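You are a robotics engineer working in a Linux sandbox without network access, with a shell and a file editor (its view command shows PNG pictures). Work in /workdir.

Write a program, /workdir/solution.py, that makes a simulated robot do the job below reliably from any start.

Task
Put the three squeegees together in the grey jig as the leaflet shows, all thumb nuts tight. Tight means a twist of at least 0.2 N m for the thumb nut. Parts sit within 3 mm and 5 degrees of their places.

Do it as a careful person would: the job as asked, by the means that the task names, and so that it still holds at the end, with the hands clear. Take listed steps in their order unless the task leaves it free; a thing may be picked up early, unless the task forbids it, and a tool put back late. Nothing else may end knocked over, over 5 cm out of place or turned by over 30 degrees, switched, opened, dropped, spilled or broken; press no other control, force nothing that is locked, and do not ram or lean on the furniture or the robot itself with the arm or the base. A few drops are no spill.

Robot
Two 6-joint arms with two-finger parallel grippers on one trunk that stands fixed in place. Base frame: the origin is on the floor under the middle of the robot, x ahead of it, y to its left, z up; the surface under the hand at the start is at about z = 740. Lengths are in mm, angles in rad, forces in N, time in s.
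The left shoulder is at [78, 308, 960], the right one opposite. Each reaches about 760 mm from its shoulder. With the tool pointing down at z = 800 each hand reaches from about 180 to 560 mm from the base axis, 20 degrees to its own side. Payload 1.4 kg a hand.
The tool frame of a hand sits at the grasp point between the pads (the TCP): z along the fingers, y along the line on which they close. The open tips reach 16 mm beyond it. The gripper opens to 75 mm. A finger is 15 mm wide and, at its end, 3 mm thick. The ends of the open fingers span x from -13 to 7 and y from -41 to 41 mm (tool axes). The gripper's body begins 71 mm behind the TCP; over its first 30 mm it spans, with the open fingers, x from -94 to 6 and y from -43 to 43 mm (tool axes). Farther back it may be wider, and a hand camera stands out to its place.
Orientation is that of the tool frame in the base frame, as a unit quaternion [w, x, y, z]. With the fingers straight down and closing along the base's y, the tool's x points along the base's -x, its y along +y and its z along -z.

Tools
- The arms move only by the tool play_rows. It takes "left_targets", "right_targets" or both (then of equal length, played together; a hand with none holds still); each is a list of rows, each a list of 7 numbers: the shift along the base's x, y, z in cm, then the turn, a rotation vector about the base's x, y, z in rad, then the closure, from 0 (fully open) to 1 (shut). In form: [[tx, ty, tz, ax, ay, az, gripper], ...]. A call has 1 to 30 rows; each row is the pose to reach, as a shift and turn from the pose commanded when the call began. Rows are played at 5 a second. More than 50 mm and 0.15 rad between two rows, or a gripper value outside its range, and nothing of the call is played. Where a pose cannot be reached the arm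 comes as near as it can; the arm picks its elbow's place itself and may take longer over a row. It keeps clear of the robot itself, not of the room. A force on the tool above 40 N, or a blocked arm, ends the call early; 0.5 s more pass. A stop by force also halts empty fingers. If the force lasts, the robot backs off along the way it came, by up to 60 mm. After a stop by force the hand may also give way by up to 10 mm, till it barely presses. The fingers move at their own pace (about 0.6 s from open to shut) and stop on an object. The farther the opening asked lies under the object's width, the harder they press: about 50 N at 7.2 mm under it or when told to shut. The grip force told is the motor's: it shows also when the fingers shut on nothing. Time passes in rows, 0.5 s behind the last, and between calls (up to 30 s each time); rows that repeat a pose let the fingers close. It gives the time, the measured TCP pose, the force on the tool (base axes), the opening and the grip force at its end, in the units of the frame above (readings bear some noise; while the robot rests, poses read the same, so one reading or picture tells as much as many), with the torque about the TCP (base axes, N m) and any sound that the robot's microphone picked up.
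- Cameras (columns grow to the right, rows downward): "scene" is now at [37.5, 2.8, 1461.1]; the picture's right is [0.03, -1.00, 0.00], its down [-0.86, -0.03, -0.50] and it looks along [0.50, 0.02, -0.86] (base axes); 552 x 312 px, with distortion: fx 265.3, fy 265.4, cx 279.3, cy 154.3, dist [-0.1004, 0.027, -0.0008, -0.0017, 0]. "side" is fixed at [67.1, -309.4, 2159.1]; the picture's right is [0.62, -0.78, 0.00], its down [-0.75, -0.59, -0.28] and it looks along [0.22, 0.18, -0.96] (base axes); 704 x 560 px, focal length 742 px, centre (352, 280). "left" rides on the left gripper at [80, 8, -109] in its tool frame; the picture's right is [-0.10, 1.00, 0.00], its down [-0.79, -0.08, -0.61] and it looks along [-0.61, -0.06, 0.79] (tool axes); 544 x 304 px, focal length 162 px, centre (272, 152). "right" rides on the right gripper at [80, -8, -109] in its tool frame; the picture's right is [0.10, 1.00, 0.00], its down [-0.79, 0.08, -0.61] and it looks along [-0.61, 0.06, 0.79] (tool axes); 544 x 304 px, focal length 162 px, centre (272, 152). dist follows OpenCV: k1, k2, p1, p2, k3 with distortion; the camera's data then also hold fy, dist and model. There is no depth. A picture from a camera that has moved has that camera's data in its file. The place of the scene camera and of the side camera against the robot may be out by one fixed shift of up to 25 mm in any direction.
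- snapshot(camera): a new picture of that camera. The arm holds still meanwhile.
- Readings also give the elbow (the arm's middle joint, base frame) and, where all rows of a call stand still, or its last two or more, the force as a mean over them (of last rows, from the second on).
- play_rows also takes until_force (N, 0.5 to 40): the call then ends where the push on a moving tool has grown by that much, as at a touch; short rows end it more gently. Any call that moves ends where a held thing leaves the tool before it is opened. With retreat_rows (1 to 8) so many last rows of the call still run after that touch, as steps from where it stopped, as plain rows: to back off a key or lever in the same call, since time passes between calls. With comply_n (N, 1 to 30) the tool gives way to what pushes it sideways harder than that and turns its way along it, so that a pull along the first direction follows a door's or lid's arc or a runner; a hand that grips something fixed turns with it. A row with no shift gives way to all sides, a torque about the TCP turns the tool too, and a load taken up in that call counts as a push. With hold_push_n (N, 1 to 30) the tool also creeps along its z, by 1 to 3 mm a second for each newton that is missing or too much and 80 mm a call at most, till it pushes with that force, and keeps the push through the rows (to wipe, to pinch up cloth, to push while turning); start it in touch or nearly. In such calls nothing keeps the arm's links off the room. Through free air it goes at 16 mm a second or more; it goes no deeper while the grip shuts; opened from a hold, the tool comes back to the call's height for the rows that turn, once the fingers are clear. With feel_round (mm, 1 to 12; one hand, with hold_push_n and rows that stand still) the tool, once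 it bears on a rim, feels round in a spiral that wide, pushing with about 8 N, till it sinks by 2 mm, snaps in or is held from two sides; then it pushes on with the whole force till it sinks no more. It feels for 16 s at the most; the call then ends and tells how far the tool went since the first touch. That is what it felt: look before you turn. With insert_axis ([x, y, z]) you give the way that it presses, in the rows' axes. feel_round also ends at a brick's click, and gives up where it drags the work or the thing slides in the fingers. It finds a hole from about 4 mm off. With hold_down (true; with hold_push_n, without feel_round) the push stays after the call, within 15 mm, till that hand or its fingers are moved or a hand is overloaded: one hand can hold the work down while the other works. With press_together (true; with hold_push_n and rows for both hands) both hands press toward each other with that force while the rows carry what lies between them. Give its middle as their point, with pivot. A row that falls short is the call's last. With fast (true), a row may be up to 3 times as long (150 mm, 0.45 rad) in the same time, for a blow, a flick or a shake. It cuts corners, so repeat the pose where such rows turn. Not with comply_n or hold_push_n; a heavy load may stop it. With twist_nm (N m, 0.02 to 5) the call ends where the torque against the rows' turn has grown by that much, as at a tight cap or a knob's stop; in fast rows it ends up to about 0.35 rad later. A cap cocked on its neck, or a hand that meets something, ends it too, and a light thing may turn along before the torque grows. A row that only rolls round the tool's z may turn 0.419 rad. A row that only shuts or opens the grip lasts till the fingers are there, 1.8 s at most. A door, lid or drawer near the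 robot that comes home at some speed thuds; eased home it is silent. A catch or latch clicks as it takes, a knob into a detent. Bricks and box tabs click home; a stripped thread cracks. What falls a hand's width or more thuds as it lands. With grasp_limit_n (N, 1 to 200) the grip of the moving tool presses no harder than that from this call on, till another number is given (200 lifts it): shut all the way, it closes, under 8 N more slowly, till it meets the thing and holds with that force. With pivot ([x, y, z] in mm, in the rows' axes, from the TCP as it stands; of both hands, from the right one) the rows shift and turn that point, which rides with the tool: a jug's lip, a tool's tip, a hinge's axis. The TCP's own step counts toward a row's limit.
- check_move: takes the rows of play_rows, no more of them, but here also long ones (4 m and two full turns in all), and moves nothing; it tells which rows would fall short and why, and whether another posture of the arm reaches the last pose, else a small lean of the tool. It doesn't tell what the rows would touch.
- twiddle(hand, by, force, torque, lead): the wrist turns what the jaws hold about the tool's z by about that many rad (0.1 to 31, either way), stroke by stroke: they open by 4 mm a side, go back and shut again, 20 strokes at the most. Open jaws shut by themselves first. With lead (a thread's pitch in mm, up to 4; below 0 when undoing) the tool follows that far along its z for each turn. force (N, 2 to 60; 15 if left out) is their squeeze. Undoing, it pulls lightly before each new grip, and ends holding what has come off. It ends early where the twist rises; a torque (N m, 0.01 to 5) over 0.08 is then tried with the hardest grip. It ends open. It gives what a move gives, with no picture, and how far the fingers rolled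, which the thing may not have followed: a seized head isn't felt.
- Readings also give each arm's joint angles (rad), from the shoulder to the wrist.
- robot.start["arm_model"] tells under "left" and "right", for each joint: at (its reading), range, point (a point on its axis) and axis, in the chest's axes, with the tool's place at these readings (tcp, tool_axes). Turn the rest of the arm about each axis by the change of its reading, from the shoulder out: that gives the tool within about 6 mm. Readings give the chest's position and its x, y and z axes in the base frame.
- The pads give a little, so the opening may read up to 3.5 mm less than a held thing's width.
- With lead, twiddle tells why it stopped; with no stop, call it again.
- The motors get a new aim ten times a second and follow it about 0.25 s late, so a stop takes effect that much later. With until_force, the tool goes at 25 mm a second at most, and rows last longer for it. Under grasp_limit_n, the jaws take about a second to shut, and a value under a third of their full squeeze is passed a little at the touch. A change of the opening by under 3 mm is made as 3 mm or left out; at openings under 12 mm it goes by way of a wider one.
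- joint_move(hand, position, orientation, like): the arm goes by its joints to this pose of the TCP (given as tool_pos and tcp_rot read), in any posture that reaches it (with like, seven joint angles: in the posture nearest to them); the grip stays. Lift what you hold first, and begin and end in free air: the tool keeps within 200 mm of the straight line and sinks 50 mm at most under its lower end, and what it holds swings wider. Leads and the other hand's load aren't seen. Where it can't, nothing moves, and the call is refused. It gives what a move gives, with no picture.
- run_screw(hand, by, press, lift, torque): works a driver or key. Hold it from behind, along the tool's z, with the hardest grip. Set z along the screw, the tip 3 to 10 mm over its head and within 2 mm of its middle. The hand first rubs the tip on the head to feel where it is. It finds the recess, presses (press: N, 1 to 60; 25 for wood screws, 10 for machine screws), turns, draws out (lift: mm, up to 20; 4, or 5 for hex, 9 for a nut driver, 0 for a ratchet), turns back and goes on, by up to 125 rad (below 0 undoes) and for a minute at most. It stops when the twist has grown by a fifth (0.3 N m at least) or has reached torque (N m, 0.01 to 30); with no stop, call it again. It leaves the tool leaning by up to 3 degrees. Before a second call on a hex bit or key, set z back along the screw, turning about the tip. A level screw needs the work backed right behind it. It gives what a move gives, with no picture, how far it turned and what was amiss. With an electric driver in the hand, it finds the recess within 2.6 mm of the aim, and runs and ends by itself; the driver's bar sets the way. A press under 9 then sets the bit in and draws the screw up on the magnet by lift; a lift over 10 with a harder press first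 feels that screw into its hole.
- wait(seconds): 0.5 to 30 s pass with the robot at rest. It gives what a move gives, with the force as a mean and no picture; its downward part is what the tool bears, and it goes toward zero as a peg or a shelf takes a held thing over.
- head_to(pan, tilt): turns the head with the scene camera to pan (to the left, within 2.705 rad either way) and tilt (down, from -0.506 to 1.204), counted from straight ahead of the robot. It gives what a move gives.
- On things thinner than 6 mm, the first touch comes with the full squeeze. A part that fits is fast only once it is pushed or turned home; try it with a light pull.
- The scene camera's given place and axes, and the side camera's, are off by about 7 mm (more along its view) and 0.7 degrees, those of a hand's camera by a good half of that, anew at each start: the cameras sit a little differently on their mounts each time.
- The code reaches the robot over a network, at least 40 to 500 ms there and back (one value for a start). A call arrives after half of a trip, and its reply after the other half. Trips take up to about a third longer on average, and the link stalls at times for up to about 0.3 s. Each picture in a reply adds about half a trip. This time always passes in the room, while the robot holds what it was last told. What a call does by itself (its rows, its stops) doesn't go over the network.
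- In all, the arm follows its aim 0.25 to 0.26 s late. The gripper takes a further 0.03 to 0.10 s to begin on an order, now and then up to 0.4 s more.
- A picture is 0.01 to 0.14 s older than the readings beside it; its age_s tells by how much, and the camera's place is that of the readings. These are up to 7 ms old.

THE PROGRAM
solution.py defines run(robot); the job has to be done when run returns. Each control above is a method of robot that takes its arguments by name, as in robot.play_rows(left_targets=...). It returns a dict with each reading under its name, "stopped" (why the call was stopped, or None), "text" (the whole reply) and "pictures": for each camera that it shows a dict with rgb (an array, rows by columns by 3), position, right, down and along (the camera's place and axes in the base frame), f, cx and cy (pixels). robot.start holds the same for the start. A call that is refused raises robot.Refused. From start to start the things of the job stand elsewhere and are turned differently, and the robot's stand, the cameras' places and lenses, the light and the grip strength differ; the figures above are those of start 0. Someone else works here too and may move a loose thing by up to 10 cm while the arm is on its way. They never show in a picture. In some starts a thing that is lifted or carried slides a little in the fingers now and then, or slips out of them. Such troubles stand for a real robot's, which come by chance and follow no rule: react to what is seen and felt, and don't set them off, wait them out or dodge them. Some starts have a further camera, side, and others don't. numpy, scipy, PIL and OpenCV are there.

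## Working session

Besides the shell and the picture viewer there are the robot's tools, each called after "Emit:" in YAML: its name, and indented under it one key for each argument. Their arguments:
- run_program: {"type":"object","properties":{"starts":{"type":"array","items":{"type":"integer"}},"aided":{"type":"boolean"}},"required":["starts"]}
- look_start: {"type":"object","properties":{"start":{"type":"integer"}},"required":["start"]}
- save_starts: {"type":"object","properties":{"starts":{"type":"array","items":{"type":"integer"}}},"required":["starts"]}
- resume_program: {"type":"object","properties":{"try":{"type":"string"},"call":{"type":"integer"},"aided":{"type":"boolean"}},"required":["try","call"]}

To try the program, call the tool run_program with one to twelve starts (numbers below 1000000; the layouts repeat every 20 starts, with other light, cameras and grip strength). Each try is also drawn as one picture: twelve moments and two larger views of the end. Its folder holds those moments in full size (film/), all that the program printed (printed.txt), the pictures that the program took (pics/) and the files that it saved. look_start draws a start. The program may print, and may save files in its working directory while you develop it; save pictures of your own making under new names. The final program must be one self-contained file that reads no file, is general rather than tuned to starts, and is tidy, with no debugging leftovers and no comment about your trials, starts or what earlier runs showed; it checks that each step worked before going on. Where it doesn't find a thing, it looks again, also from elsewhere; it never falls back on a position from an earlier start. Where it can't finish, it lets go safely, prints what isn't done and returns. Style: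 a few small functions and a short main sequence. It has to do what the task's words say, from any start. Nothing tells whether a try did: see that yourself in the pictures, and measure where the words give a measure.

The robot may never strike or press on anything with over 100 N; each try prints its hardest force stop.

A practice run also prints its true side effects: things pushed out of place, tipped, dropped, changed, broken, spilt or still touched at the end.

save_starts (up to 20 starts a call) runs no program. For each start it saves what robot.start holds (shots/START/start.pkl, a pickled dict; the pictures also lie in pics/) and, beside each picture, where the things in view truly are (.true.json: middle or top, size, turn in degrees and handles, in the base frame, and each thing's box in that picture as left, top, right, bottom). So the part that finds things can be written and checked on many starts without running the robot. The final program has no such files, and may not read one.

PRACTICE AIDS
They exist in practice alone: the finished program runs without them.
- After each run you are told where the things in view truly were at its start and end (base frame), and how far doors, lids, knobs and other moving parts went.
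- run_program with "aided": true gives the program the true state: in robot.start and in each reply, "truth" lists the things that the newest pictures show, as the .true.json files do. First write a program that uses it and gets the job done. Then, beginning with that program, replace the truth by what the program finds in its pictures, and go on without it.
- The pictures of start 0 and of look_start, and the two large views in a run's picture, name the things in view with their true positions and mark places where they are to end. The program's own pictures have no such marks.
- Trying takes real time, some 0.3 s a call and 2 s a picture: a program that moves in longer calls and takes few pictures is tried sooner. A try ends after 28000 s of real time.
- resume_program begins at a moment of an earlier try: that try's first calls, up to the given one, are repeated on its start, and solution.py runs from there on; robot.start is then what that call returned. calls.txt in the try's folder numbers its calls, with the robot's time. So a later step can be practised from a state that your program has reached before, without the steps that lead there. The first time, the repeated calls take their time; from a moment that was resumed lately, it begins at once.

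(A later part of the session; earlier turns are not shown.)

```bash
cd /workdir; cat src/a_core.py
```

```text
"""Puts three squeegees together in the jig: handles, rubbers, clamp bars, thumb nuts. Lengths in mm, angles in rad."""
from copy import copy
from dataclasses import dataclass

import cv2
import numpy as np
from numpy.linalg import inv, norm
from scipy.optimize import least_squares
from scipy.spatial.transform import Rotation

DEG = np.pi / 180
UP = np.array([0, 0, 1.])
TABLE, MAT, RAILS = 740, 749, 757           # heights in the room
TIP = 16                                    # the fingertips reach so far beyond the TCP


class Trouble(Exception):
    """A step did not work."""


# ---------------------------------------------------------------- rigid poses

def rigid(shift=(0, 0, 0), turn=(0, 0, 0)):
    shift, turn = (np.array(part, float) for part in np.broadcast_arrays(shift, turn))
    pose = np.zeros(shift.shape[:-1] + (4, 4))
    pose[..., :3, :3] = Rotation.from_rotvec(turn.reshape(-1, 3)).as_matrix().reshape(pose[..., :3, :3].shape)
    pose[..., :3, 3], pose[..., 3, 3] = shift, 1
    return pose


def at(x=0, y=0, z=0, yaw=0):
    return rigid(np.stack(np.broadcast_arrays(x, y, z), -1), np.multiply.outer(yaw, UP))


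def raised(pose, height):
    return at(z=height) @ pose


def from_six(numbers):
    return rigid(numbers[..., :3], numbers[..., 3:])


def six(pose):
    """A pose as its shift and its rotation vector."""
    turn = Rotation.from_matrix(pose[..., :3, :3].reshape(-1, 3, 3)).as_rotvec()
    return np.concatenate([pose[..., :3, 3], turn.reshape(pose.shape[:-2] + (3,))], -1)


def apply(pose, points):
    shift = pose[:3, 3] if pose.ndim == 2 else pose[..., None, :3, 3]
    return np.asarray(points) @ np.swapaxes(pose[..., :3, :3], -1, -2) + shift


def heading(vector):
    return np.arctan2(vector[..., 1], vector[..., 0])


def yaw_of(pose):
    return heading(pose[..., 0])


def tilt_of(pose):
    return np.arccos(np.clip(pose[..., 2, 2], -1, 1))


def unit(vector):
    return vector / (norm(vector, axis=-1, keepdims=True) + 1e-9)


def grid(*axes):
    return np.stack(np.meshgrid(*axes, indexing='ij'), -1).reshape(-1, len(axes))


DOWN = rigid(turn=(0, np.pi, 0))
NUDGES = np.vstack([np.zeros(6), np.eye(6) * 1e-4])


# ---------------------------------------------------------------- shapes

class Shape:
    """Points on a thing's edges, and its convex solids. An edge point is a place, a direction and the normals of
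    the two faces that meet there; faint ones only show where they are part of the outline."""

    def __init__(self):
        self.edges, self.faint, self.solids = np.zeros((0, 4, 3)), np.zeros(0, bool), []

    def mark(self, rows, faint=False):
        self.edges = np.concatenate([self.edges, np.reshape(rows, (-1, 4, 3))])
        self.faint = np.concatenate([self.faint, np.broadcast_to(faint, len(rows))])
        return self

    def line(self, a, b, face1, face2, gap=2.5, faint=False):
        a, b = np.array(a, float), np.array(b, float)
        places = np.linspace(a, b, min(int(norm(b - a) / gap), 24) + 2)[1:-1]
        return self.mark([[place, unit(b - a), face1, face2] for place in places], faint)

    def prism(self, profile, x0, x1, gap=2.5, faint=False):
        """A counter-clockwise (y, z) profile drawn out along x."""
        profile = np.array(profile, float)
        ahead = np.roll(profile, -1, 0)
        normals = unit(np.cross(np.c_[np.zeros(len(profile)), ahead - profile], [1, 0, 0]))
        for k, (a, b) in enumerate(zip(profile, ahead)):
            self.line([x0, *a], [x1, *a], normals[k - 1], normals[k], gap, faint)
            self.line([x0, *a], [x0, *b], normals[k], [-1, 0, 0], gap, faint)
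            self.line([x1, *a], [x1, *b], normals[k], [1, 0, 0], gap, faint)
        sides = np.c_[normals, -(normals[:, 1:] * profile).sum(1)]
        self.solids.append(np.r_[sides, [[-1, 0, 0, x0], [1, 0, 0, -x1]]])
        return self

    def slab(self, half_x, half_y, height, gap=2.5):
        return self.prism([(-half_y, 0), (half_y, 0), (half_y, height), (-half_y, height)], -half_x, half_x, gap)

    def hole(self, centre, radius):
        return self.mark([[centre + radius * out, np.cross(UP, out), UP, -out] for out in spokes(16)])

    def lathe(self, profile, count):
        """A convex (radius, z) profile, from below, turned about z."""
        profile = np.array([(0, profile[0][1]), *profile, (0, profile[-1][1])], float)
        slopes, planes = unit(np.diff(profile, axis=0)), []
        for out in spokes(count):
            side, axes = np.cross(UP, out), np.array([out, UP])
            corners, faces = profile @ axes, slopes[:, ::-1] * [1, -1] @ axes
            planes += [[*face, -face @ corner] for face, corner in zip(faces, corners)]
            self.mark([[corner, side, *pair] for corner, *pair in zip(corners[1:], faces, faces[1:])], True)
            for a, b, face in zip(corners[1:], corners[2:-1], faces[1:]):
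                self.line(a, b, face - side * np.pi / count, face + side * np.pi / count, 1.8, True)
        self.solids.append(np.array(planes))
        return self

    def add(self, other, pose=np.eye(4)):
        self.solids = self.solids + [planes @ inv(pose) for planes in other.solids]
        moved = other.edges @ pose[:3, :3].T
        moved[:, 0] += pose[:3, 3]
        return self.mark(moved, other.faint)

    def points(self, pose):
        return apply(pose, self.edges[:, 0])

    def hides(self, eye, points):
        hidden = np.zeros(len(points), bool)
        for planes in self.solids:
            start, slope = planes @ [*eye, 1] + .15, (points - eye) @ planes[:, :3].T + 1e-9
            cut = -start / slope
            hidden |= np.where(slope < 0, cut, 0).max(1) < np.where(slope > 0, cut, 1).min(1)
        return hidden


def spokes(count):
    return at(yaw=np.arange(count) * 2 * np.pi / count)[:, :3, 0]


# In the frames of the jig and its parts, x runs along the squeegees, y to their backs and z up from the underside.
LENGTHS, SLOT_Y, STUD_X, STUD_Y, STUD_TOP = (100, 150, 200), (-90, 5, 100), (30, 50, 70), -15, 34
PLATE, SLOT_HALF = 16, 28.5


def jig_shape():
    jig = Shape().slab(129.2, 149.35, PLATE, 5)
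    top = jig.edges[:, 0, 2] == PLATE
    jig.edges, jig.faint = jig.edges[top], jig.faint[top]
    wall = Shape().prism([(0, 0), (8, 0), (8, 8), (2, 8), (0, 6.3)], -28, 0, 2.6, True)
    for length, y in zip(LENGTHS, SLOT_Y):
        for quarter in range(4):
            along, across = (length / 2 + .5, SLOT_HALF)[::1 - 2 * (quarter % 2)]
            for end in (along + 8, 20 - along):
                jig.add(wall, at(0, y, PLATE, quarter * np.pi / 2) @ at(end, across))
    return jig


def handle_shape(size):
    half, ridge = LENGTHS[size] / 2, [(28, 0), (28, 15), (23, 20), (-2, 20)]
    handle = Shape().prism([(-28, 0), *ridge, (-2, 8), (-28, 8)], -half, half)
    handle.solids = Shape().slab(half, 28, 8).prism([(-2, 0), *ridge], -half, half).solids
    stud = Shape().lathe([(3, 8), (3, STUD_TOP - .6), (2.4, STUD_TOP)], 16)
    return handle.add(stud, at(-STUD_X[size], STUD_Y)).add(stud, at(STUD_X[size], STUD_Y))


def strip_shape(size, width, thickness, hole_y):
    strip = Shape().slab(LENGTHS[size] / 2, width / 2, thickness)
    for x in (-STUD_X[size], STUD_X[size]):
        strip.hole(np.array([x, hole_y, thickness]), 3.3)
    return strip


def nut_shape():
    """A little smaller than it is, as its colour shows it."""
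    return Shape().lathe([(7.4, .5), (7.4, 6.5)], 24).lathe([(12, 6.5), (12, 14.7), (11, 15.7)], 40).hole(UP * 16, 2.3)


FINGER_BACK = [(5.74, 3, 14), (5.95, 4.52, 5), (5.24, 7.2, -8), (6.55, 11.18, -22), (6.13, 17.69, -36)]
FINGER_PAD = [(-5.24, 0, 15), (-18.3, 0, 0), (-30.96, 0, -20)]


def finger_shape(opening):
    fingers = Shape()
    for side in (-1, 1):
        for chain in (FINGER_BACK, FINGER_PAD, [(5, 0, 16.8), (5, 3, 16.8)], [(4.5, 0, 15.35), (-5.5, 0, 15.35)]):
            points = (np.array(chain) + [0, opening / 2, 0]) * [1, side, 1]
                fingers.line(a, b, [1, 0, -1], [-1, 0, 1], 2)
    return fingers


# ---------------------------------------------------------------- pictures

def sample(image, spots):
    if not spots.size:
        return np.zeros(spots.shape[:-1] + image.shape[2:])
    return cv2.remap(image, spots.astype(np.float32), None, cv2.INTER_LINEAR)


class View:
    """A picture with its camera's pose in the room, and the colour in which that camera shows the jig's grey."""

    def __init__(self, picture, pose=None, grey=None):
        self.data, self.rgb, self.grey = picture, picture['rgb'].astype(np.float32), grey
        self.light = cv2.GaussianBlur((self.rgb / 255) ** 2.2, (0, 0), .6)
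        self.free = np.ones(self.rgb.shape[:2], np.float32)
        axes = np.transpose([picture['right'], picture['down'], picture['along']])
        self.pose = rigid(picture['position'], Rotation.from_matrix(axes).as_rotvec()) if pose is None else pose

    def pixels(self, points):
        """Where points of the room lie in the picture."""
        data, local = self.data, (points - self.pose[:3, 3]) @ self.pose[:3, :3]
        x, y = (local[..., k] / np.maximum(local[..., 2], 1) for k in (0, 1))
        if 'dist' in data:
            k1, k2, p1, p2, k3 = data['dist']
            r = np.minimum(x * x + y * y, 3)
            gain = 1 + k1 * r + k2 * r ** 2 + k3 * r ** 3
            x, y = x * gain + 2 * p1 * x * y + p2 * (r + 2 * x * x), y * gain + p1 * (r + 2 * y * y) + 2 * p2 * x * y
        return np.stack([data['f'] * x + data['cx'] - .5, data.get('fy', data['f']) * y + data['cy'] - .5], -1)

    def cover(self, points):
        """Leave out the part of the picture that these points span."""
        hull = cv2.convexHull(np.round(self.pixels(points)).astype(np.int32))
        cv2.fillConvexPoly(self.free, hull, 0)
        cv2.polylines(self.free, [hull], True, 0, 5)

    def outline(self, shape, pose):
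        """The shape's edge points that show at this pose, with their pixels and their normals in the picture."""
        points, along, face1, face2 = shape.edges.transpose(1, 0, 2)
        eye, spots = apply(inv(pose), self.pose[:3, 3]), self.pixels(apply(pose, points))
        front1, front2 = (((eye - points) * face).sum(1) > 0 for face in (face1, face2))
        clear = sample(self.free, spots[None])[0] > .99
        shown = np.flatnonzero(np.where(shape.faint, front1 ^ front2, front1 | front2) & clear)
        shown = shown[~shape.hides(eye, points[shown])]
        tangent = unit(self.pixels(apply(pose, points[shown] + .1 * along[shown])) - spots[shown])
        return points[shown], spots[shown], tangent[:, ::-1] * [1, -1]

    def edges_near(self, spots, normals, reach):
        """The strongest edge within reach of each spot, along its normal: its pixel and a weight."""
        steps = np.arange(-reach - 1, reach + 1.01, .5)
        line = spots[:, None] + normals[:, None] * steps[:, None]
        colour = sum(sample(self.light, line + k * normals[:, None, ::-1] * [1, -1]) for k in (-1, 0, 1)) / 3
        slope = norm(colour[:, 2:] - colour[:, :-2], axis=2)
        contrast = 116 * slope[:, 1:-1] / (colour[:, 2:-2].mean(2) + .01) ** .55
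        before, here, after, steps = slope[:, :-2], slope[:, 1:-1], slope[:, 2:], steps[2:-2]
        score = np.where((here >= before) & (here > after), contrast, 0) * np.exp(-.5 * (steps / reach) ** 2)
        best = np.arange(len(spots)), score.argmax(1)
        fine = np.clip((before - after)[best] / np.minimum((before - 2 * here + after)[best], -1e-6) / 4, -.5, .5)
        weight = np.clip((contrast[best] - 4) / 20, 0, 1) * (score[best] > 0)
        return spots + normals * (steps[best[1]] + fine)[:, None], weight


@dataclass
class Fit:
    pose: np.ndarray
    information: np.ndarray
    points: np.ndarray                      # the shape's edge points that show, and whether the picture has an edge there
    met: np.ndarray

    @property
    def share(self):
        return self.met.sum() / max(len(self.met), 1)


def fit(view, shape, guess, spread, reach):
    """Lay the shape on the picture's edges, from a guess that may be off by the spread and by reach pixels."""
    change, prior = np.zeros(6), np.diag(np.array(spread, float) ** -2)
    for reach in np.geomspace(reach, 1.5, 6):
        points, spots, normals = view.outline(shape, guess @ from_six(change))
        if len(points) < 12:
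            return Fit(guess, prior, points, np.zeros(len(points), bool))
        edges, weight = view.edges_near(spots, normals, reach)
        for _ in range(3):
            miss = ((view.pixels(apply(guess @ from_six(change + NUDGES), points)) - edges) * normals).sum(-1)
            slope, trust = (miss[1:] - miss[0]) * 1e4, 4 * weight / (1 + (4 * miss[0] / reach) ** 2)
            information = (slope * trust) @ slope.T + prior
            change -= np.linalg.solve(information, (slope * trust) @ miss[0] + prior @ change)
    return Fit(guess @ from_six(change), information, points, (abs(miss[0]) < .7) & (weight > .2))


def best_fit(view, shape, guesses, spread, reach):
    return max((fit(view, shape, guess, spread, reach) for guess in guesses), key=lambda found: found.share)


def likeliest(view, shape, poses, count):
    """Of many similar poses, a few distinct ones at which the shape lies best on the picture's edges."""
    points, _, normals = view.outline(shape, poses[len(poses) // 2])
    some = slice(None, None, len(points) // 120 + 1)
    soft, spots = cv2.GaussianBlur(np.log(view.rgb + 12), (0, 0), 1.3), view.pixels(apply(poses, points[some]))
    slopes = [sample(cv2.Sobel(soft, -1, 1 - k, k) * view.free[..., None], spots) for k in (0, 1)]
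    scores = np.minimum(abs(slopes[0] * normals[some, :1] + slopes[1] * normals[some, 1:]).max(2), .7).sum(1)
    for _ in range(count):
        best = scores.argmax()
        yield poses[best]
        scores[norm(spots - spots[best], axis=2).sum(1) < 4 * spots.shape[1]] = 0


# ---------------------------------------------------------------- arms

# An arm's errors: of its base (6), its joints (6) and its camera (6), and the shift that stretching adds (3).
ERROR_SPREAD = np.r_[25, 25, 6, .015, .015, .01, .015, .015, .02, [.06] * 3, 2.3, 2.3, 4.7, [.006] * 3, 10, 10, 3]


def stretch(angles):
    """0 while the elbow is well bent, growing to about 1 as it straightens and the readings stray."""
    return np.maximum(0, .96 - angles[..., 2]) / .4


class Arm:
    """One arm. Its poses are true ones: the readings are corrected by the errors that its camera has shown."""

    def __init__(self, robot, side):
        self.robot, self.side, self.reply, self.closure = robot, side, robot.start, 0.
        model, chest = robot.start['arm_model'][side], np.array(robot.start['chest position'])
        self.used = [k for k, (low, high) in enumerate(model['range']) if low < high]
        self.zero, self.range, points, axes = (
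            np.array(model[key])[self.used] for key in ('at', 'range', 'point', 'axis'))
        self.points, self.axes = points + chest, unit(axes)
        self.range[2, 0] = .4                                   # keep the elbow bent
        self.rest = rigid(model['tcp'] + chest, Rotation.from_matrix(np.transpose(model['tool_axes'])).as_rotvec())
        self.mount = inv(self.rest) @ View(robot.start['pictures'][side]).pose
        self.errors, self.grey, self.aim = np.zeros(len(ERROR_SPREAD)), None, self.angles()

    @property
    def base(self):
        return self.points[0, :2] + self.errors[:2]

    def read(self, name):
        return np.array(self.reply[f'{self.side}_{name}'], float)

    def chain(self, angles):
        """The tool's pose as the motors reckon it."""
        turns = rigid(turn=self.axes * (angles - self.zero)[..., None])
        turns[..., :3, 3] = self.points - (turns[..., :3, :3] @ self.points[..., None])[..., 0]
        pose = self.rest
        for k in range(5, -1, -1):
            pose = turns[..., k, :, :] @ pose
        return pose

    def angles(self):
        """The joint angles, refined by the finer reading of the tool's place."""
        angles = self.read('joint angles')[self.used]
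        places = self.chain(angles + NUDGES)[:, :3, 3]
        return angles + np.linalg.pinv((places[1:] - places[0]).T * 1e4) @ (self.read('tool_pos') - places[0])

    def tool(self, angles=None, errors=None):
        angles, errors = self.angles() if angles is None else angles, self.errors if errors is None else errors
        shoulder = rigid(self.points[1])
        pose = shoulder @ from_six(errors[:6]) @ inv(shoulder) @ self.chain(angles + errors[6:12])
        pose[..., :3, 3] += stretch(angles)[..., None] * errors[18:]
        return pose

    def lens(self, errors=None):
        """The camera's pose in the tool's frame."""
        return self.mount @ from_six((self.errors if errors is None else errors)[12:18])

    def solve(self, goals):
        """Joint angles that bring the tool to the goals, and whether each is reached."""
        outward = heading((goals @ [-44, 0, -240, 1])[..., :2] - self.base)
        roll = (yaw_of(goals) - outward) % (2 * np.pi) - np.pi
        sense = self.axes[0, 2]
        angles = np.stack(np.broadcast_arrays(sense * outward, .6, 1.4, 1., 1.57, -sense * roll), -1)
        for _ in range(12):
            miss = six(inv(goals)[..., None, :, :] @ self.tool(angles[..., None, :] + NUDGES)) * np.repeat([1, 200], 3)
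            slope, miss = (miss[..., 1:, :] - miss[..., :1, :]) * 1e4, miss[..., 0, :]
            change = np.linalg.solve(slope @ np.swapaxes(slope, -1, -2) + np.eye(6), slope @ miss[..., None])[..., 0]
            change /= np.maximum(1, abs(change).max(-1, keepdims=True) / .5)
            angles = np.clip(angles - change, self.range[:, 0] + .03, self.range[:, 1] - .03)
        return angles, norm(miss, axis=-1) < .05

    def reaches(self, goals):
        return self.solve(goals)[1]

    def within_reach(self, goal):
        """The goal, drawn towards the arm's base as far as it takes."""
        goals = rigid(np.outer(np.arange(0, 240, 8), [*unit(self.base - goal[:2, 3]), 0])) @ goal
        return goals[self.reaches(goals).argmax()]

    def go(self, *goals, opening=None, pace=35, rest=0, follow=.2, **limits):
        """Move through the goals, evenly in the joints, by up to pace mm a row. Tells whether it was stopped."""
        if opening is not None:
            self.closure = float(np.clip(1 - opening / 75, 0, 1))
        path = [self.aim]
        for angles, reached in zip(*self.solve(np.array(goals))) if goals else ():
            if not reached:
                raise Trouble(f"a place is out of the {self.side} arm's reach")
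            trial = self.chain(np.linspace(path[-1], angles, 9))
            moves = six(inv(trial[:-1]) @ trial[1:]) * 8
            rows = max(norm(moves[:, :3], axis=1).max() / pace, norm(moves[:, 3:], axis=1).max() / .14)
            path += list(np.linspace(path[-1], angles, int(rows) + 2)[1:])
        poses = self.chain(np.array(path + path[-1:] * (rest if goals else max(rest, 1))))
        for first in range(0, len(poses) - 1, 20):
            start, ahead = poses[first], poses[first + 1:first + 21]
            shifts, turns = ahead[:, :3, 3] - start[:3, 3], six(ahead @ inv(start))[:, 3:]
            rows = np.c_[shifts / 10, turns, np.full(len(ahead), self.closure)]
            self.reply = self.robot.play_rows(**{f'{self.side}_targets': rows.tolist()}, **limits)
            if self.reply['stopped']:
                break
        # The aim is lost at a stop; otherwise the readings only keep it from drifting.
        self.aim = path[-1] + (self.angles() - path[-1]) * (1 if self.reply['stopped'] else follow)
        return bool(self.reply['stopped'])

    def travel(self, goal, height=845, **how):
        """Up, across at a safe height and down to the goal."""
        way = self.tool(np.linspace(self.angles(), self.solve(goal)[0], 5))
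        way[:, 2, 3] = np.maximum(way[:, 2, 3], height)
        way = np.array([self.within_reach(pose) for pose in way])
        return self.go(*way[self.reaches(way)], goal, **how)

    def park(self):
        aside = at(260, 1.6 * self.base[1], 960, .7 * np.sign(self.base[1])) @ DOWN
        if norm(self.tool() - aside) > 50:
            self.travel(aside)

    def look(self):
        """A picture from the hand's camera, with the gripper itself left out."""
        tool, half = self.tool(), self.read('grip_width') / 2
        view = View(self.robot.snapshot(camera=self.side)['pictures'][self.side], tool @ self.lens(), self.grey)
        tip = np.array(FINGER_BACK[:3] + FINGER_PAD + [(6, 0, 17), (6, 3, 17)])
        root = np.array(FINGER_BACK[2:] + FINGER_PAD[2:] + [(6, 0, -8), (6, 27, -54), (6, 24, -71), (-60, 0, -71)])
        for side in (-1, 1):
            for points in (tip, root):
                view.cover(apply(tool, (points + [0, half, 0]) * [1, side, 1]))
        view.cover(apply(tool, grid((6, -94), (-48, 48), (-60, -100))))
        return view
```

```bash
cd /workdir; cat src/b_cal.py src/c_parts.py
```

```text
# ---------------------------------------------------------------- finding things

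CELL = 2                                    # mm in a map of the table
JIG = jig_shape()
LOOSE = (30, 30, 30, .2, .2, .2)            # spreads of a pose: in any way, or for a thing that lies flat
FLAT = (20, 20, 3, .01, .01, .3)


def table_map(view, image, middle, span):
    """The image as from above, on a level through the middle: the places and their values."""
    xs, ys = (np.arange(-half, half + 1, CELL) for half in span)
    places = grid(xs, ys, [0]).reshape(len(xs), len(ys), 3) + middle
    return places, sample(image, view.pixels(places))


def match(places, values, pattern, yaws, count=1):
    """The poses at which a map's values suit a pattern best, each with its score. The pattern lists weights, each
    with the (x, y, half x, half y) boxes over whose mean it counts."""
    size = int(max(np.hypot(abs(x) + dx, abs(y) + dy) for _, boxes in pattern for x, y, dx, dy in boxes) / CELL) + 1
    steps = np.arange(-size, size + 1) * CELL
    points, stencil = grid(steps, steps)[:, None], np.zeros((len(steps), len(steps)))
    for weight, boxes in pattern:
        boxes = np.array(boxes)
        inside = np.clip((boxes[:, 2:] - abs(points - boxes[:, :2])) / CELL + .5, 0, 1).prod(2).max(1)
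        stencil += weight * inside.reshape(stencil.shape) / inside.sum()
    turns = (cv2.getRotationMatrix2D((size, size), yaw / DEG, 1) for yaw in yaws)
    scores = np.array([cv2.filter2D(values, -1, cv2.warpAffine(stencil, turn, stencil.shape)) for turn in turns])
    turn, score = scores.argmax(0), scores.max(0)
    for _ in range(count):
        cell = np.unravel_index(score.argmax(), score.shape)
        yield at(*places[cell], yaws[turn[cell]]), score[cell]
        score[norm(places - places[cell], axis=2) < 22] = -np.inf


def spot_jig(view):
    """The jig's rough pose, from the pattern of its dark brackets."""
    places, grey = table_map(view, np.log(view.rgb.mean(2) + 10), (450, 0, TABLE + PLATE + 4), (330, 400))
    dark = np.minimum(cv2.morphologyEx(grey, cv2.MORPH_BLACKHAT, np.ones((11, 11))), .5)
    corners = [(u, v, length / 2, y) for length, y in zip(LENGTHS, SLOT_Y) for u in (-1, 1) for v in (-1, 1)]
    walls = [(u * (half - 5), y + v * 32.5, 14, 4) for u, v, half, y in corners]
    walls += [(u * (half + 4.5), y + v * 22.5, 4, 14) for u, v, half, y in corners]
    pose, _ = next(match(places, dark, [(1, walls), (-1, [(0, 0, 125, 145)])], np.arange(0, 360, 3) * DEG))
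    return fit(view, JIG, pose @ at(z=-PLATE - 4), (20, 20, .01, .001, .001, .1), 2.5)


def plate_colour(view, jig):
    spots = view.pixels(apply(jig, grid(np.arange(-120, 121, 10), np.arange(-140, 141, 10), [PLATE])))[None]
    return np.median(sample(view.rgb, spots)[sample(view.free, spots) > .99], 0)


# ---------------------------------------------------------------- calibration

# Places to see the jig from: the arm's turn past it (degrees), reach, height, lean and its turn inwards (degrees).
CALIBRATION = ((0, 300, 950, 0, 0), (-20, 330, 880, 0, 0), (18, 330, 880, 0, 0), (5, 280, 840, 15, 0),
               (20, 400, 850, 15, -90), (15, 480, 850, 10, 0), (8, 420, 830, 0, 0), (0, 510, 840, 25, 0),
               (-12, 400, 830, 20, 90), (-15, 510, 840, 0, 0), (-28, 560, 850, 20, 0), (-40, 460, 880, 0, 0),
               (-32, 400, 870, 15, 90), (-35, 300, 860, 10, 90), (-5, 360, 830, 10, 180))


def leaning(place, yaw, lean, towards):
    """A pose of the tool: fingers down and turned by yaw, with their tips leaning towards a heading."""
    return rigid(place, lean * np.array([np.sin(towards), -np.cos(towards), 0])) @ at(yaw=yaw) @ DOWN


def jig_guesses(view, jig):
    """Poses at which the jig would lie on the picture's edges if the camera were turned some other way."""
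    turns = grid(np.linspace(-13, 13, 35), np.linspace(-13, 13, 35), np.linspace(-6, 6, 9)) * DEG
    return likeliest(view, JIG, view.pose @ rigid(turn=turns) @ inv(view.pose) @ jig, 4)


def whitening(found, scatter):
    """What a miss of the found pose is multiplied by to count in standard deviations."""
    return np.linalg.cholesky(inv(inv(found.information) + np.diag(np.square(scatter)))).T


def calibrate(arm, jig):
    """Learn the arm's errors from views of the jig and of its own fingers. Tells whether all of them agree."""
    inward, sightings, pictures, fingers = -np.sign(arm.base[1]) * DEG, [], [], []
    arm.errors = np.zeros(len(ERROR_SPREAD))

    def misses(errors):
        angles, seen, scale = map(np.array, zip(*sightings))
        of_jig = scale @ six(inv(arm.tool(angles, errors) @ arm.lens(errors) @ seen) @ jig)[..., None]
        of_fingers = [scale @ six(inv(arm.lens(errors) @ seen)) for seen, scale in fingers]
        return np.concatenate([errors / ERROR_SPREAD, of_jig.ravel(), *of_fingers])

    def adjust():
        result = least_squares(misses, arm.errors, x_scale=ERROR_SPREAD, loss='soft_l1', f_scale=2)
        arm.errors = result.x
        return np.sqrt(np.mean(result.fun ** 2))

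    for number, (turn, reach, height, lean, towards) in enumerate(CALIBRATION):
        outward = heading(jig[:2, 3] - arm.base) + inward * turn
        place = at(*arm.base, height, outward) @ at(reach)
        roll = np.clip(heading(apply(inv(place), jig[:3, 3])), -1.7, 1.7)
        arm.go(arm.within_reach(leaning(place[:3, 3], outward + roll, lean * DEG, outward + inward * towards)), opening=75)
        view = arm.look()
        pictures.append(view.rgb)
        found = best_fit(view, JIG, jig_guesses(view, jig) if len(sightings) < 4 else [jig], LOOSE, 8)
        if found.share > .7:
            arm.grey = arm.grey if sightings else plate_colour(view, found.pose)
            scatter = [.8 + 3 * stretch(arm.angles())] * 3 + [.0025] * 3
            sightings.append((arm.angles(), inv(view.pose) @ found.pose, whitening(found, scatter)))
            if adjust() > 4:
                return False
        elif number - len(sightings) > 2:
            return False
    own = View({**view.data, 'rgb': np.mean(pictures, 0)}, arm.mount)
    found = best_fit(own, finger_shape(arm.read('grip_width')), rigid(grid((-3, 3), (-3, 3), (-5, 5))),
                     (3, 3, 4, .004, .004, .004), 6)
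    fingers.append((inv(arm.mount) @ found.pose, whitening(found, [.2, .2, .3] + [.003] * 3)))
    log('cal', arm.side, len(sightings), round(adjust(), 2), round(found.share, 2), arm.errors[:3], arm.errors[3:12] / DEG, arm.errors[12:15], arm.errors[18:]) #D
    return adjust() < 2.5


# ---------------------------------------------------------------- the parts

SIZES = ('short', 'medium', 'long')
LEANS = np.arange(-35, 36, 5) * DEG
ALL_ROUND = np.arange(0, 360, 20) * DEG


def grips(place, depth, yaws=(0, np.pi), leans=LEANS):
    """Poses of the tool with its fingertips so far past a place, leaning about the line on which they close."""
    yaw, lean = grid(yaws, leans).T
    return at(*place, yaw) @ DOWN @ rigid(turn=np.outer(lean, [0, -1, 0])) @ at(2, 0, depth - TIP)


class Part:
    """A part of one of the squeegees. Of each kind, colour and tolerance hold log(red / green), log(blue / green) and
    log(green) against the jig's grey; width lies between the fingers; twins are the yaws at which it looks the same;
    and it is lined up at hover and let go at release above its seat."""

    def __init__(self, slot, name, shape, size, seat):
        self.slot, self.name, self.shape, self.size = slot, f'{SIZES[slot]} {name}', shape, np.array(size)
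        self.seat = at(0, SLOT_Y[slot], PLATE) @ at(*seat)

    def guesses(self, view, rough):
        """Poses near the rough one, either way round, that suit the picture's edges."""
        nearby = at(*grid(np.arange(-24, 25, 3), np.arange(-24, 25, 2), (-8, 0, 8), np.arange(-6, 7, 2) * DEG).T)
        return [pose for yaw in (0, np.pi) for pose in likeliest(view, self.shape, rough @ at(yaw=yaw) @ nearby, 3)]

    def fit(self, view, guesses, spread, reach):
        return best_fit(view, self.shape, guesses, spread, reach)

    def is_shown(self, found):
        """Whether both ends were met, which tells it from a longer or shorter part."""
        ends = (found.met[side * found.points[:, 0] > self.size[0] / 2 - 25] for side in (-1, 1))
        return found.share > .5 and all(met.sum() > .4 * len(met) for met in ends)


class Handle(Part):
    colour, tolerance, spread = (.25, -.39, -.3), (.08, .09, .7), (20, 20, 8, .06, .08, .3)
    width, grips, twins, hover, release = 30, grips((0, 13, 16.5), 6.5), np.zeros(1), 14, 0

    def __init__(self, slot):
        super().__init__(slot, 'handle', handle_shape(slot), (LENGTHS[slot], 56, 20), (0, 0, 0))


class Rubber(Part):
    tolerance, spread = (.13, .2, .5), (20, 20, 8, .02, .04, .3)
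    width, grips, twins, hover, release = 42, grips((0, 0, 3), 4), np.zeros(1), 30, 13.5

    def __init__(self, slot):
        super().__init__(slot, 'rubber', strip_shape(slot, 42, 7, 9), (LENGTHS[slot], 42, 7), (0, STUD_Y - 9, 8))
        self.colour = ((-.42, .4, -.3), (-.6, -.43, 0), (.45, -.85, -.1))[slot]


class Bar(Part):
    colour, tolerance, spread = (0, 0, .25), (.1, .1, .17), Rubber.spread
    width, grips, twins, hover, release = 22, Rubber.grips, np.array([0, np.pi]), 23, 6.5

    def __init__(self, slot):
        super().__init__(slot, 'bar', strip_shape(slot, 22, 5, 0), (LENGTHS[slot], 22, 5), (0, STUD_Y, 15))


class Nut(Part):
    colour, tolerance, spread = (.24, -.9, -.4), (.13, .2, .75), (8, 8, 8, .2, .2, .01)
    width, grips, twins, hover, release = 26, grips((0, 0, 11), 5.5, [0]), ALL_ROUND, 18, 3

    def __init__(self, slot, side):
        name = f"squeegee's {'left' if side < 0 else 'right'} nut"
        super().__init__(slot, name, nut_shape(), (24, 24, 16), (side * STUD_X[slot], STUD_Y, 20))

    def guesses(self, view, rough):
        """Where its colour shows: upright, upside down, toppled or on its rim."""
        rough = next((pose for pose, _ in spot(view, self, rough[:3, 3], (44, 44), 1)), rough)
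        yaw, tilt = np.r_[[(0, 0), (0, np.pi)], grid(np.arange(0, 360, 30), (50, 90)) * DEG].T
        return rough @ at(z=10, yaw=yaw) @ rigid(turn=np.outer(tilt, [0, 1, 0])) @ at(z=-10)

    def fit(self, view, guesses, spread, reach):
        """Its glints would pass for edges, so it is found by the outline of its colour."""
        plain, yellow = copy(view), np.minimum(likeness(view, self.colour, self.tolerance) / .35, 1)
        plain.light = np.dstack([.2 + .3 * cv2.GaussianBlur(yellow, (0, 0), .6)] * 2)
        return super().fit(plain, guesses, spread, reach)


PARTS = [kind(slot) for kind in (Handle, Rubber, Bar) for slot in range(3)]
PARTS += [Nut(slot, side) for slot in range(3) for side in (-1, 1)]


def likeness(view, colour, tolerance):
    """For each pixel, from 0 to 1, how like the colour it is."""
    red, green, blue = cv2.split(np.log((cv2.GaussianBlur(view.rgb, (0, 0), .6) + 8) / (view.grey + 8)))
    miss = (np.dstack([red - green, np.maximum(blue - green, -.9), np.minimum(green, .25)]) - colour) / tolerance
    return np.exp(-.5 * np.square(miss).sum(2)).astype(np.float32)


def spot(view, part, middle, span, count):
    """The likeliest rough poses of the part within span of the middle, each with a score of up to 1."""
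    x, y, z = part.size / 2
    places, values = table_map(view, likeness(view, part.colour, part.tolerance) * view.free, middle + UP * z, span)
    values = cv2.morphologyEx(np.minimum(1.4 * values, 1), cv2.MORPH_CLOSE, np.ones((5, 5)))
    pattern = [(.5, [(0, 0, x, y)]), (.5, [(end * (x - 7), 0, 5, y) for end in (-1, 1)]),
               (-.5, [(end * (x + 8), 0, 6, y) for end in (-1, 1)]),
               (-.5, [(0, side * (y + 7), x, 5) for side in (-1, 1)])]
    matches = match(places, values, pattern, np.arange(0, 180 if x > y else 1, 3) * DEG, count)
    return [(pose @ at(z=-z), score) for pose, score in matches if score > .25]


def free_places(view, part, yaw):
    """Poses on the handles' mat at which the part would have room."""
    mat, nuts = likeness(view, (-.05, -.09, -.38), (.04, .06, .35)), likeness(view, Nut.colour, Nut.tolerance)
    places, values = table_map(view, np.float32(mat > .2) - 8 * (nuts > .3), (390, 330, MAT), (150, 200))
    pattern = [(1, [(0, 0, part.size[0] / 2 + 10, part.size[1] / 2 + 10)])]
    poses, scores = map(np.array, zip(*match(places, values.astype(np.float32), pattern, [yaw], 8)))
    return poses[scores > scores[0] - .04]
```

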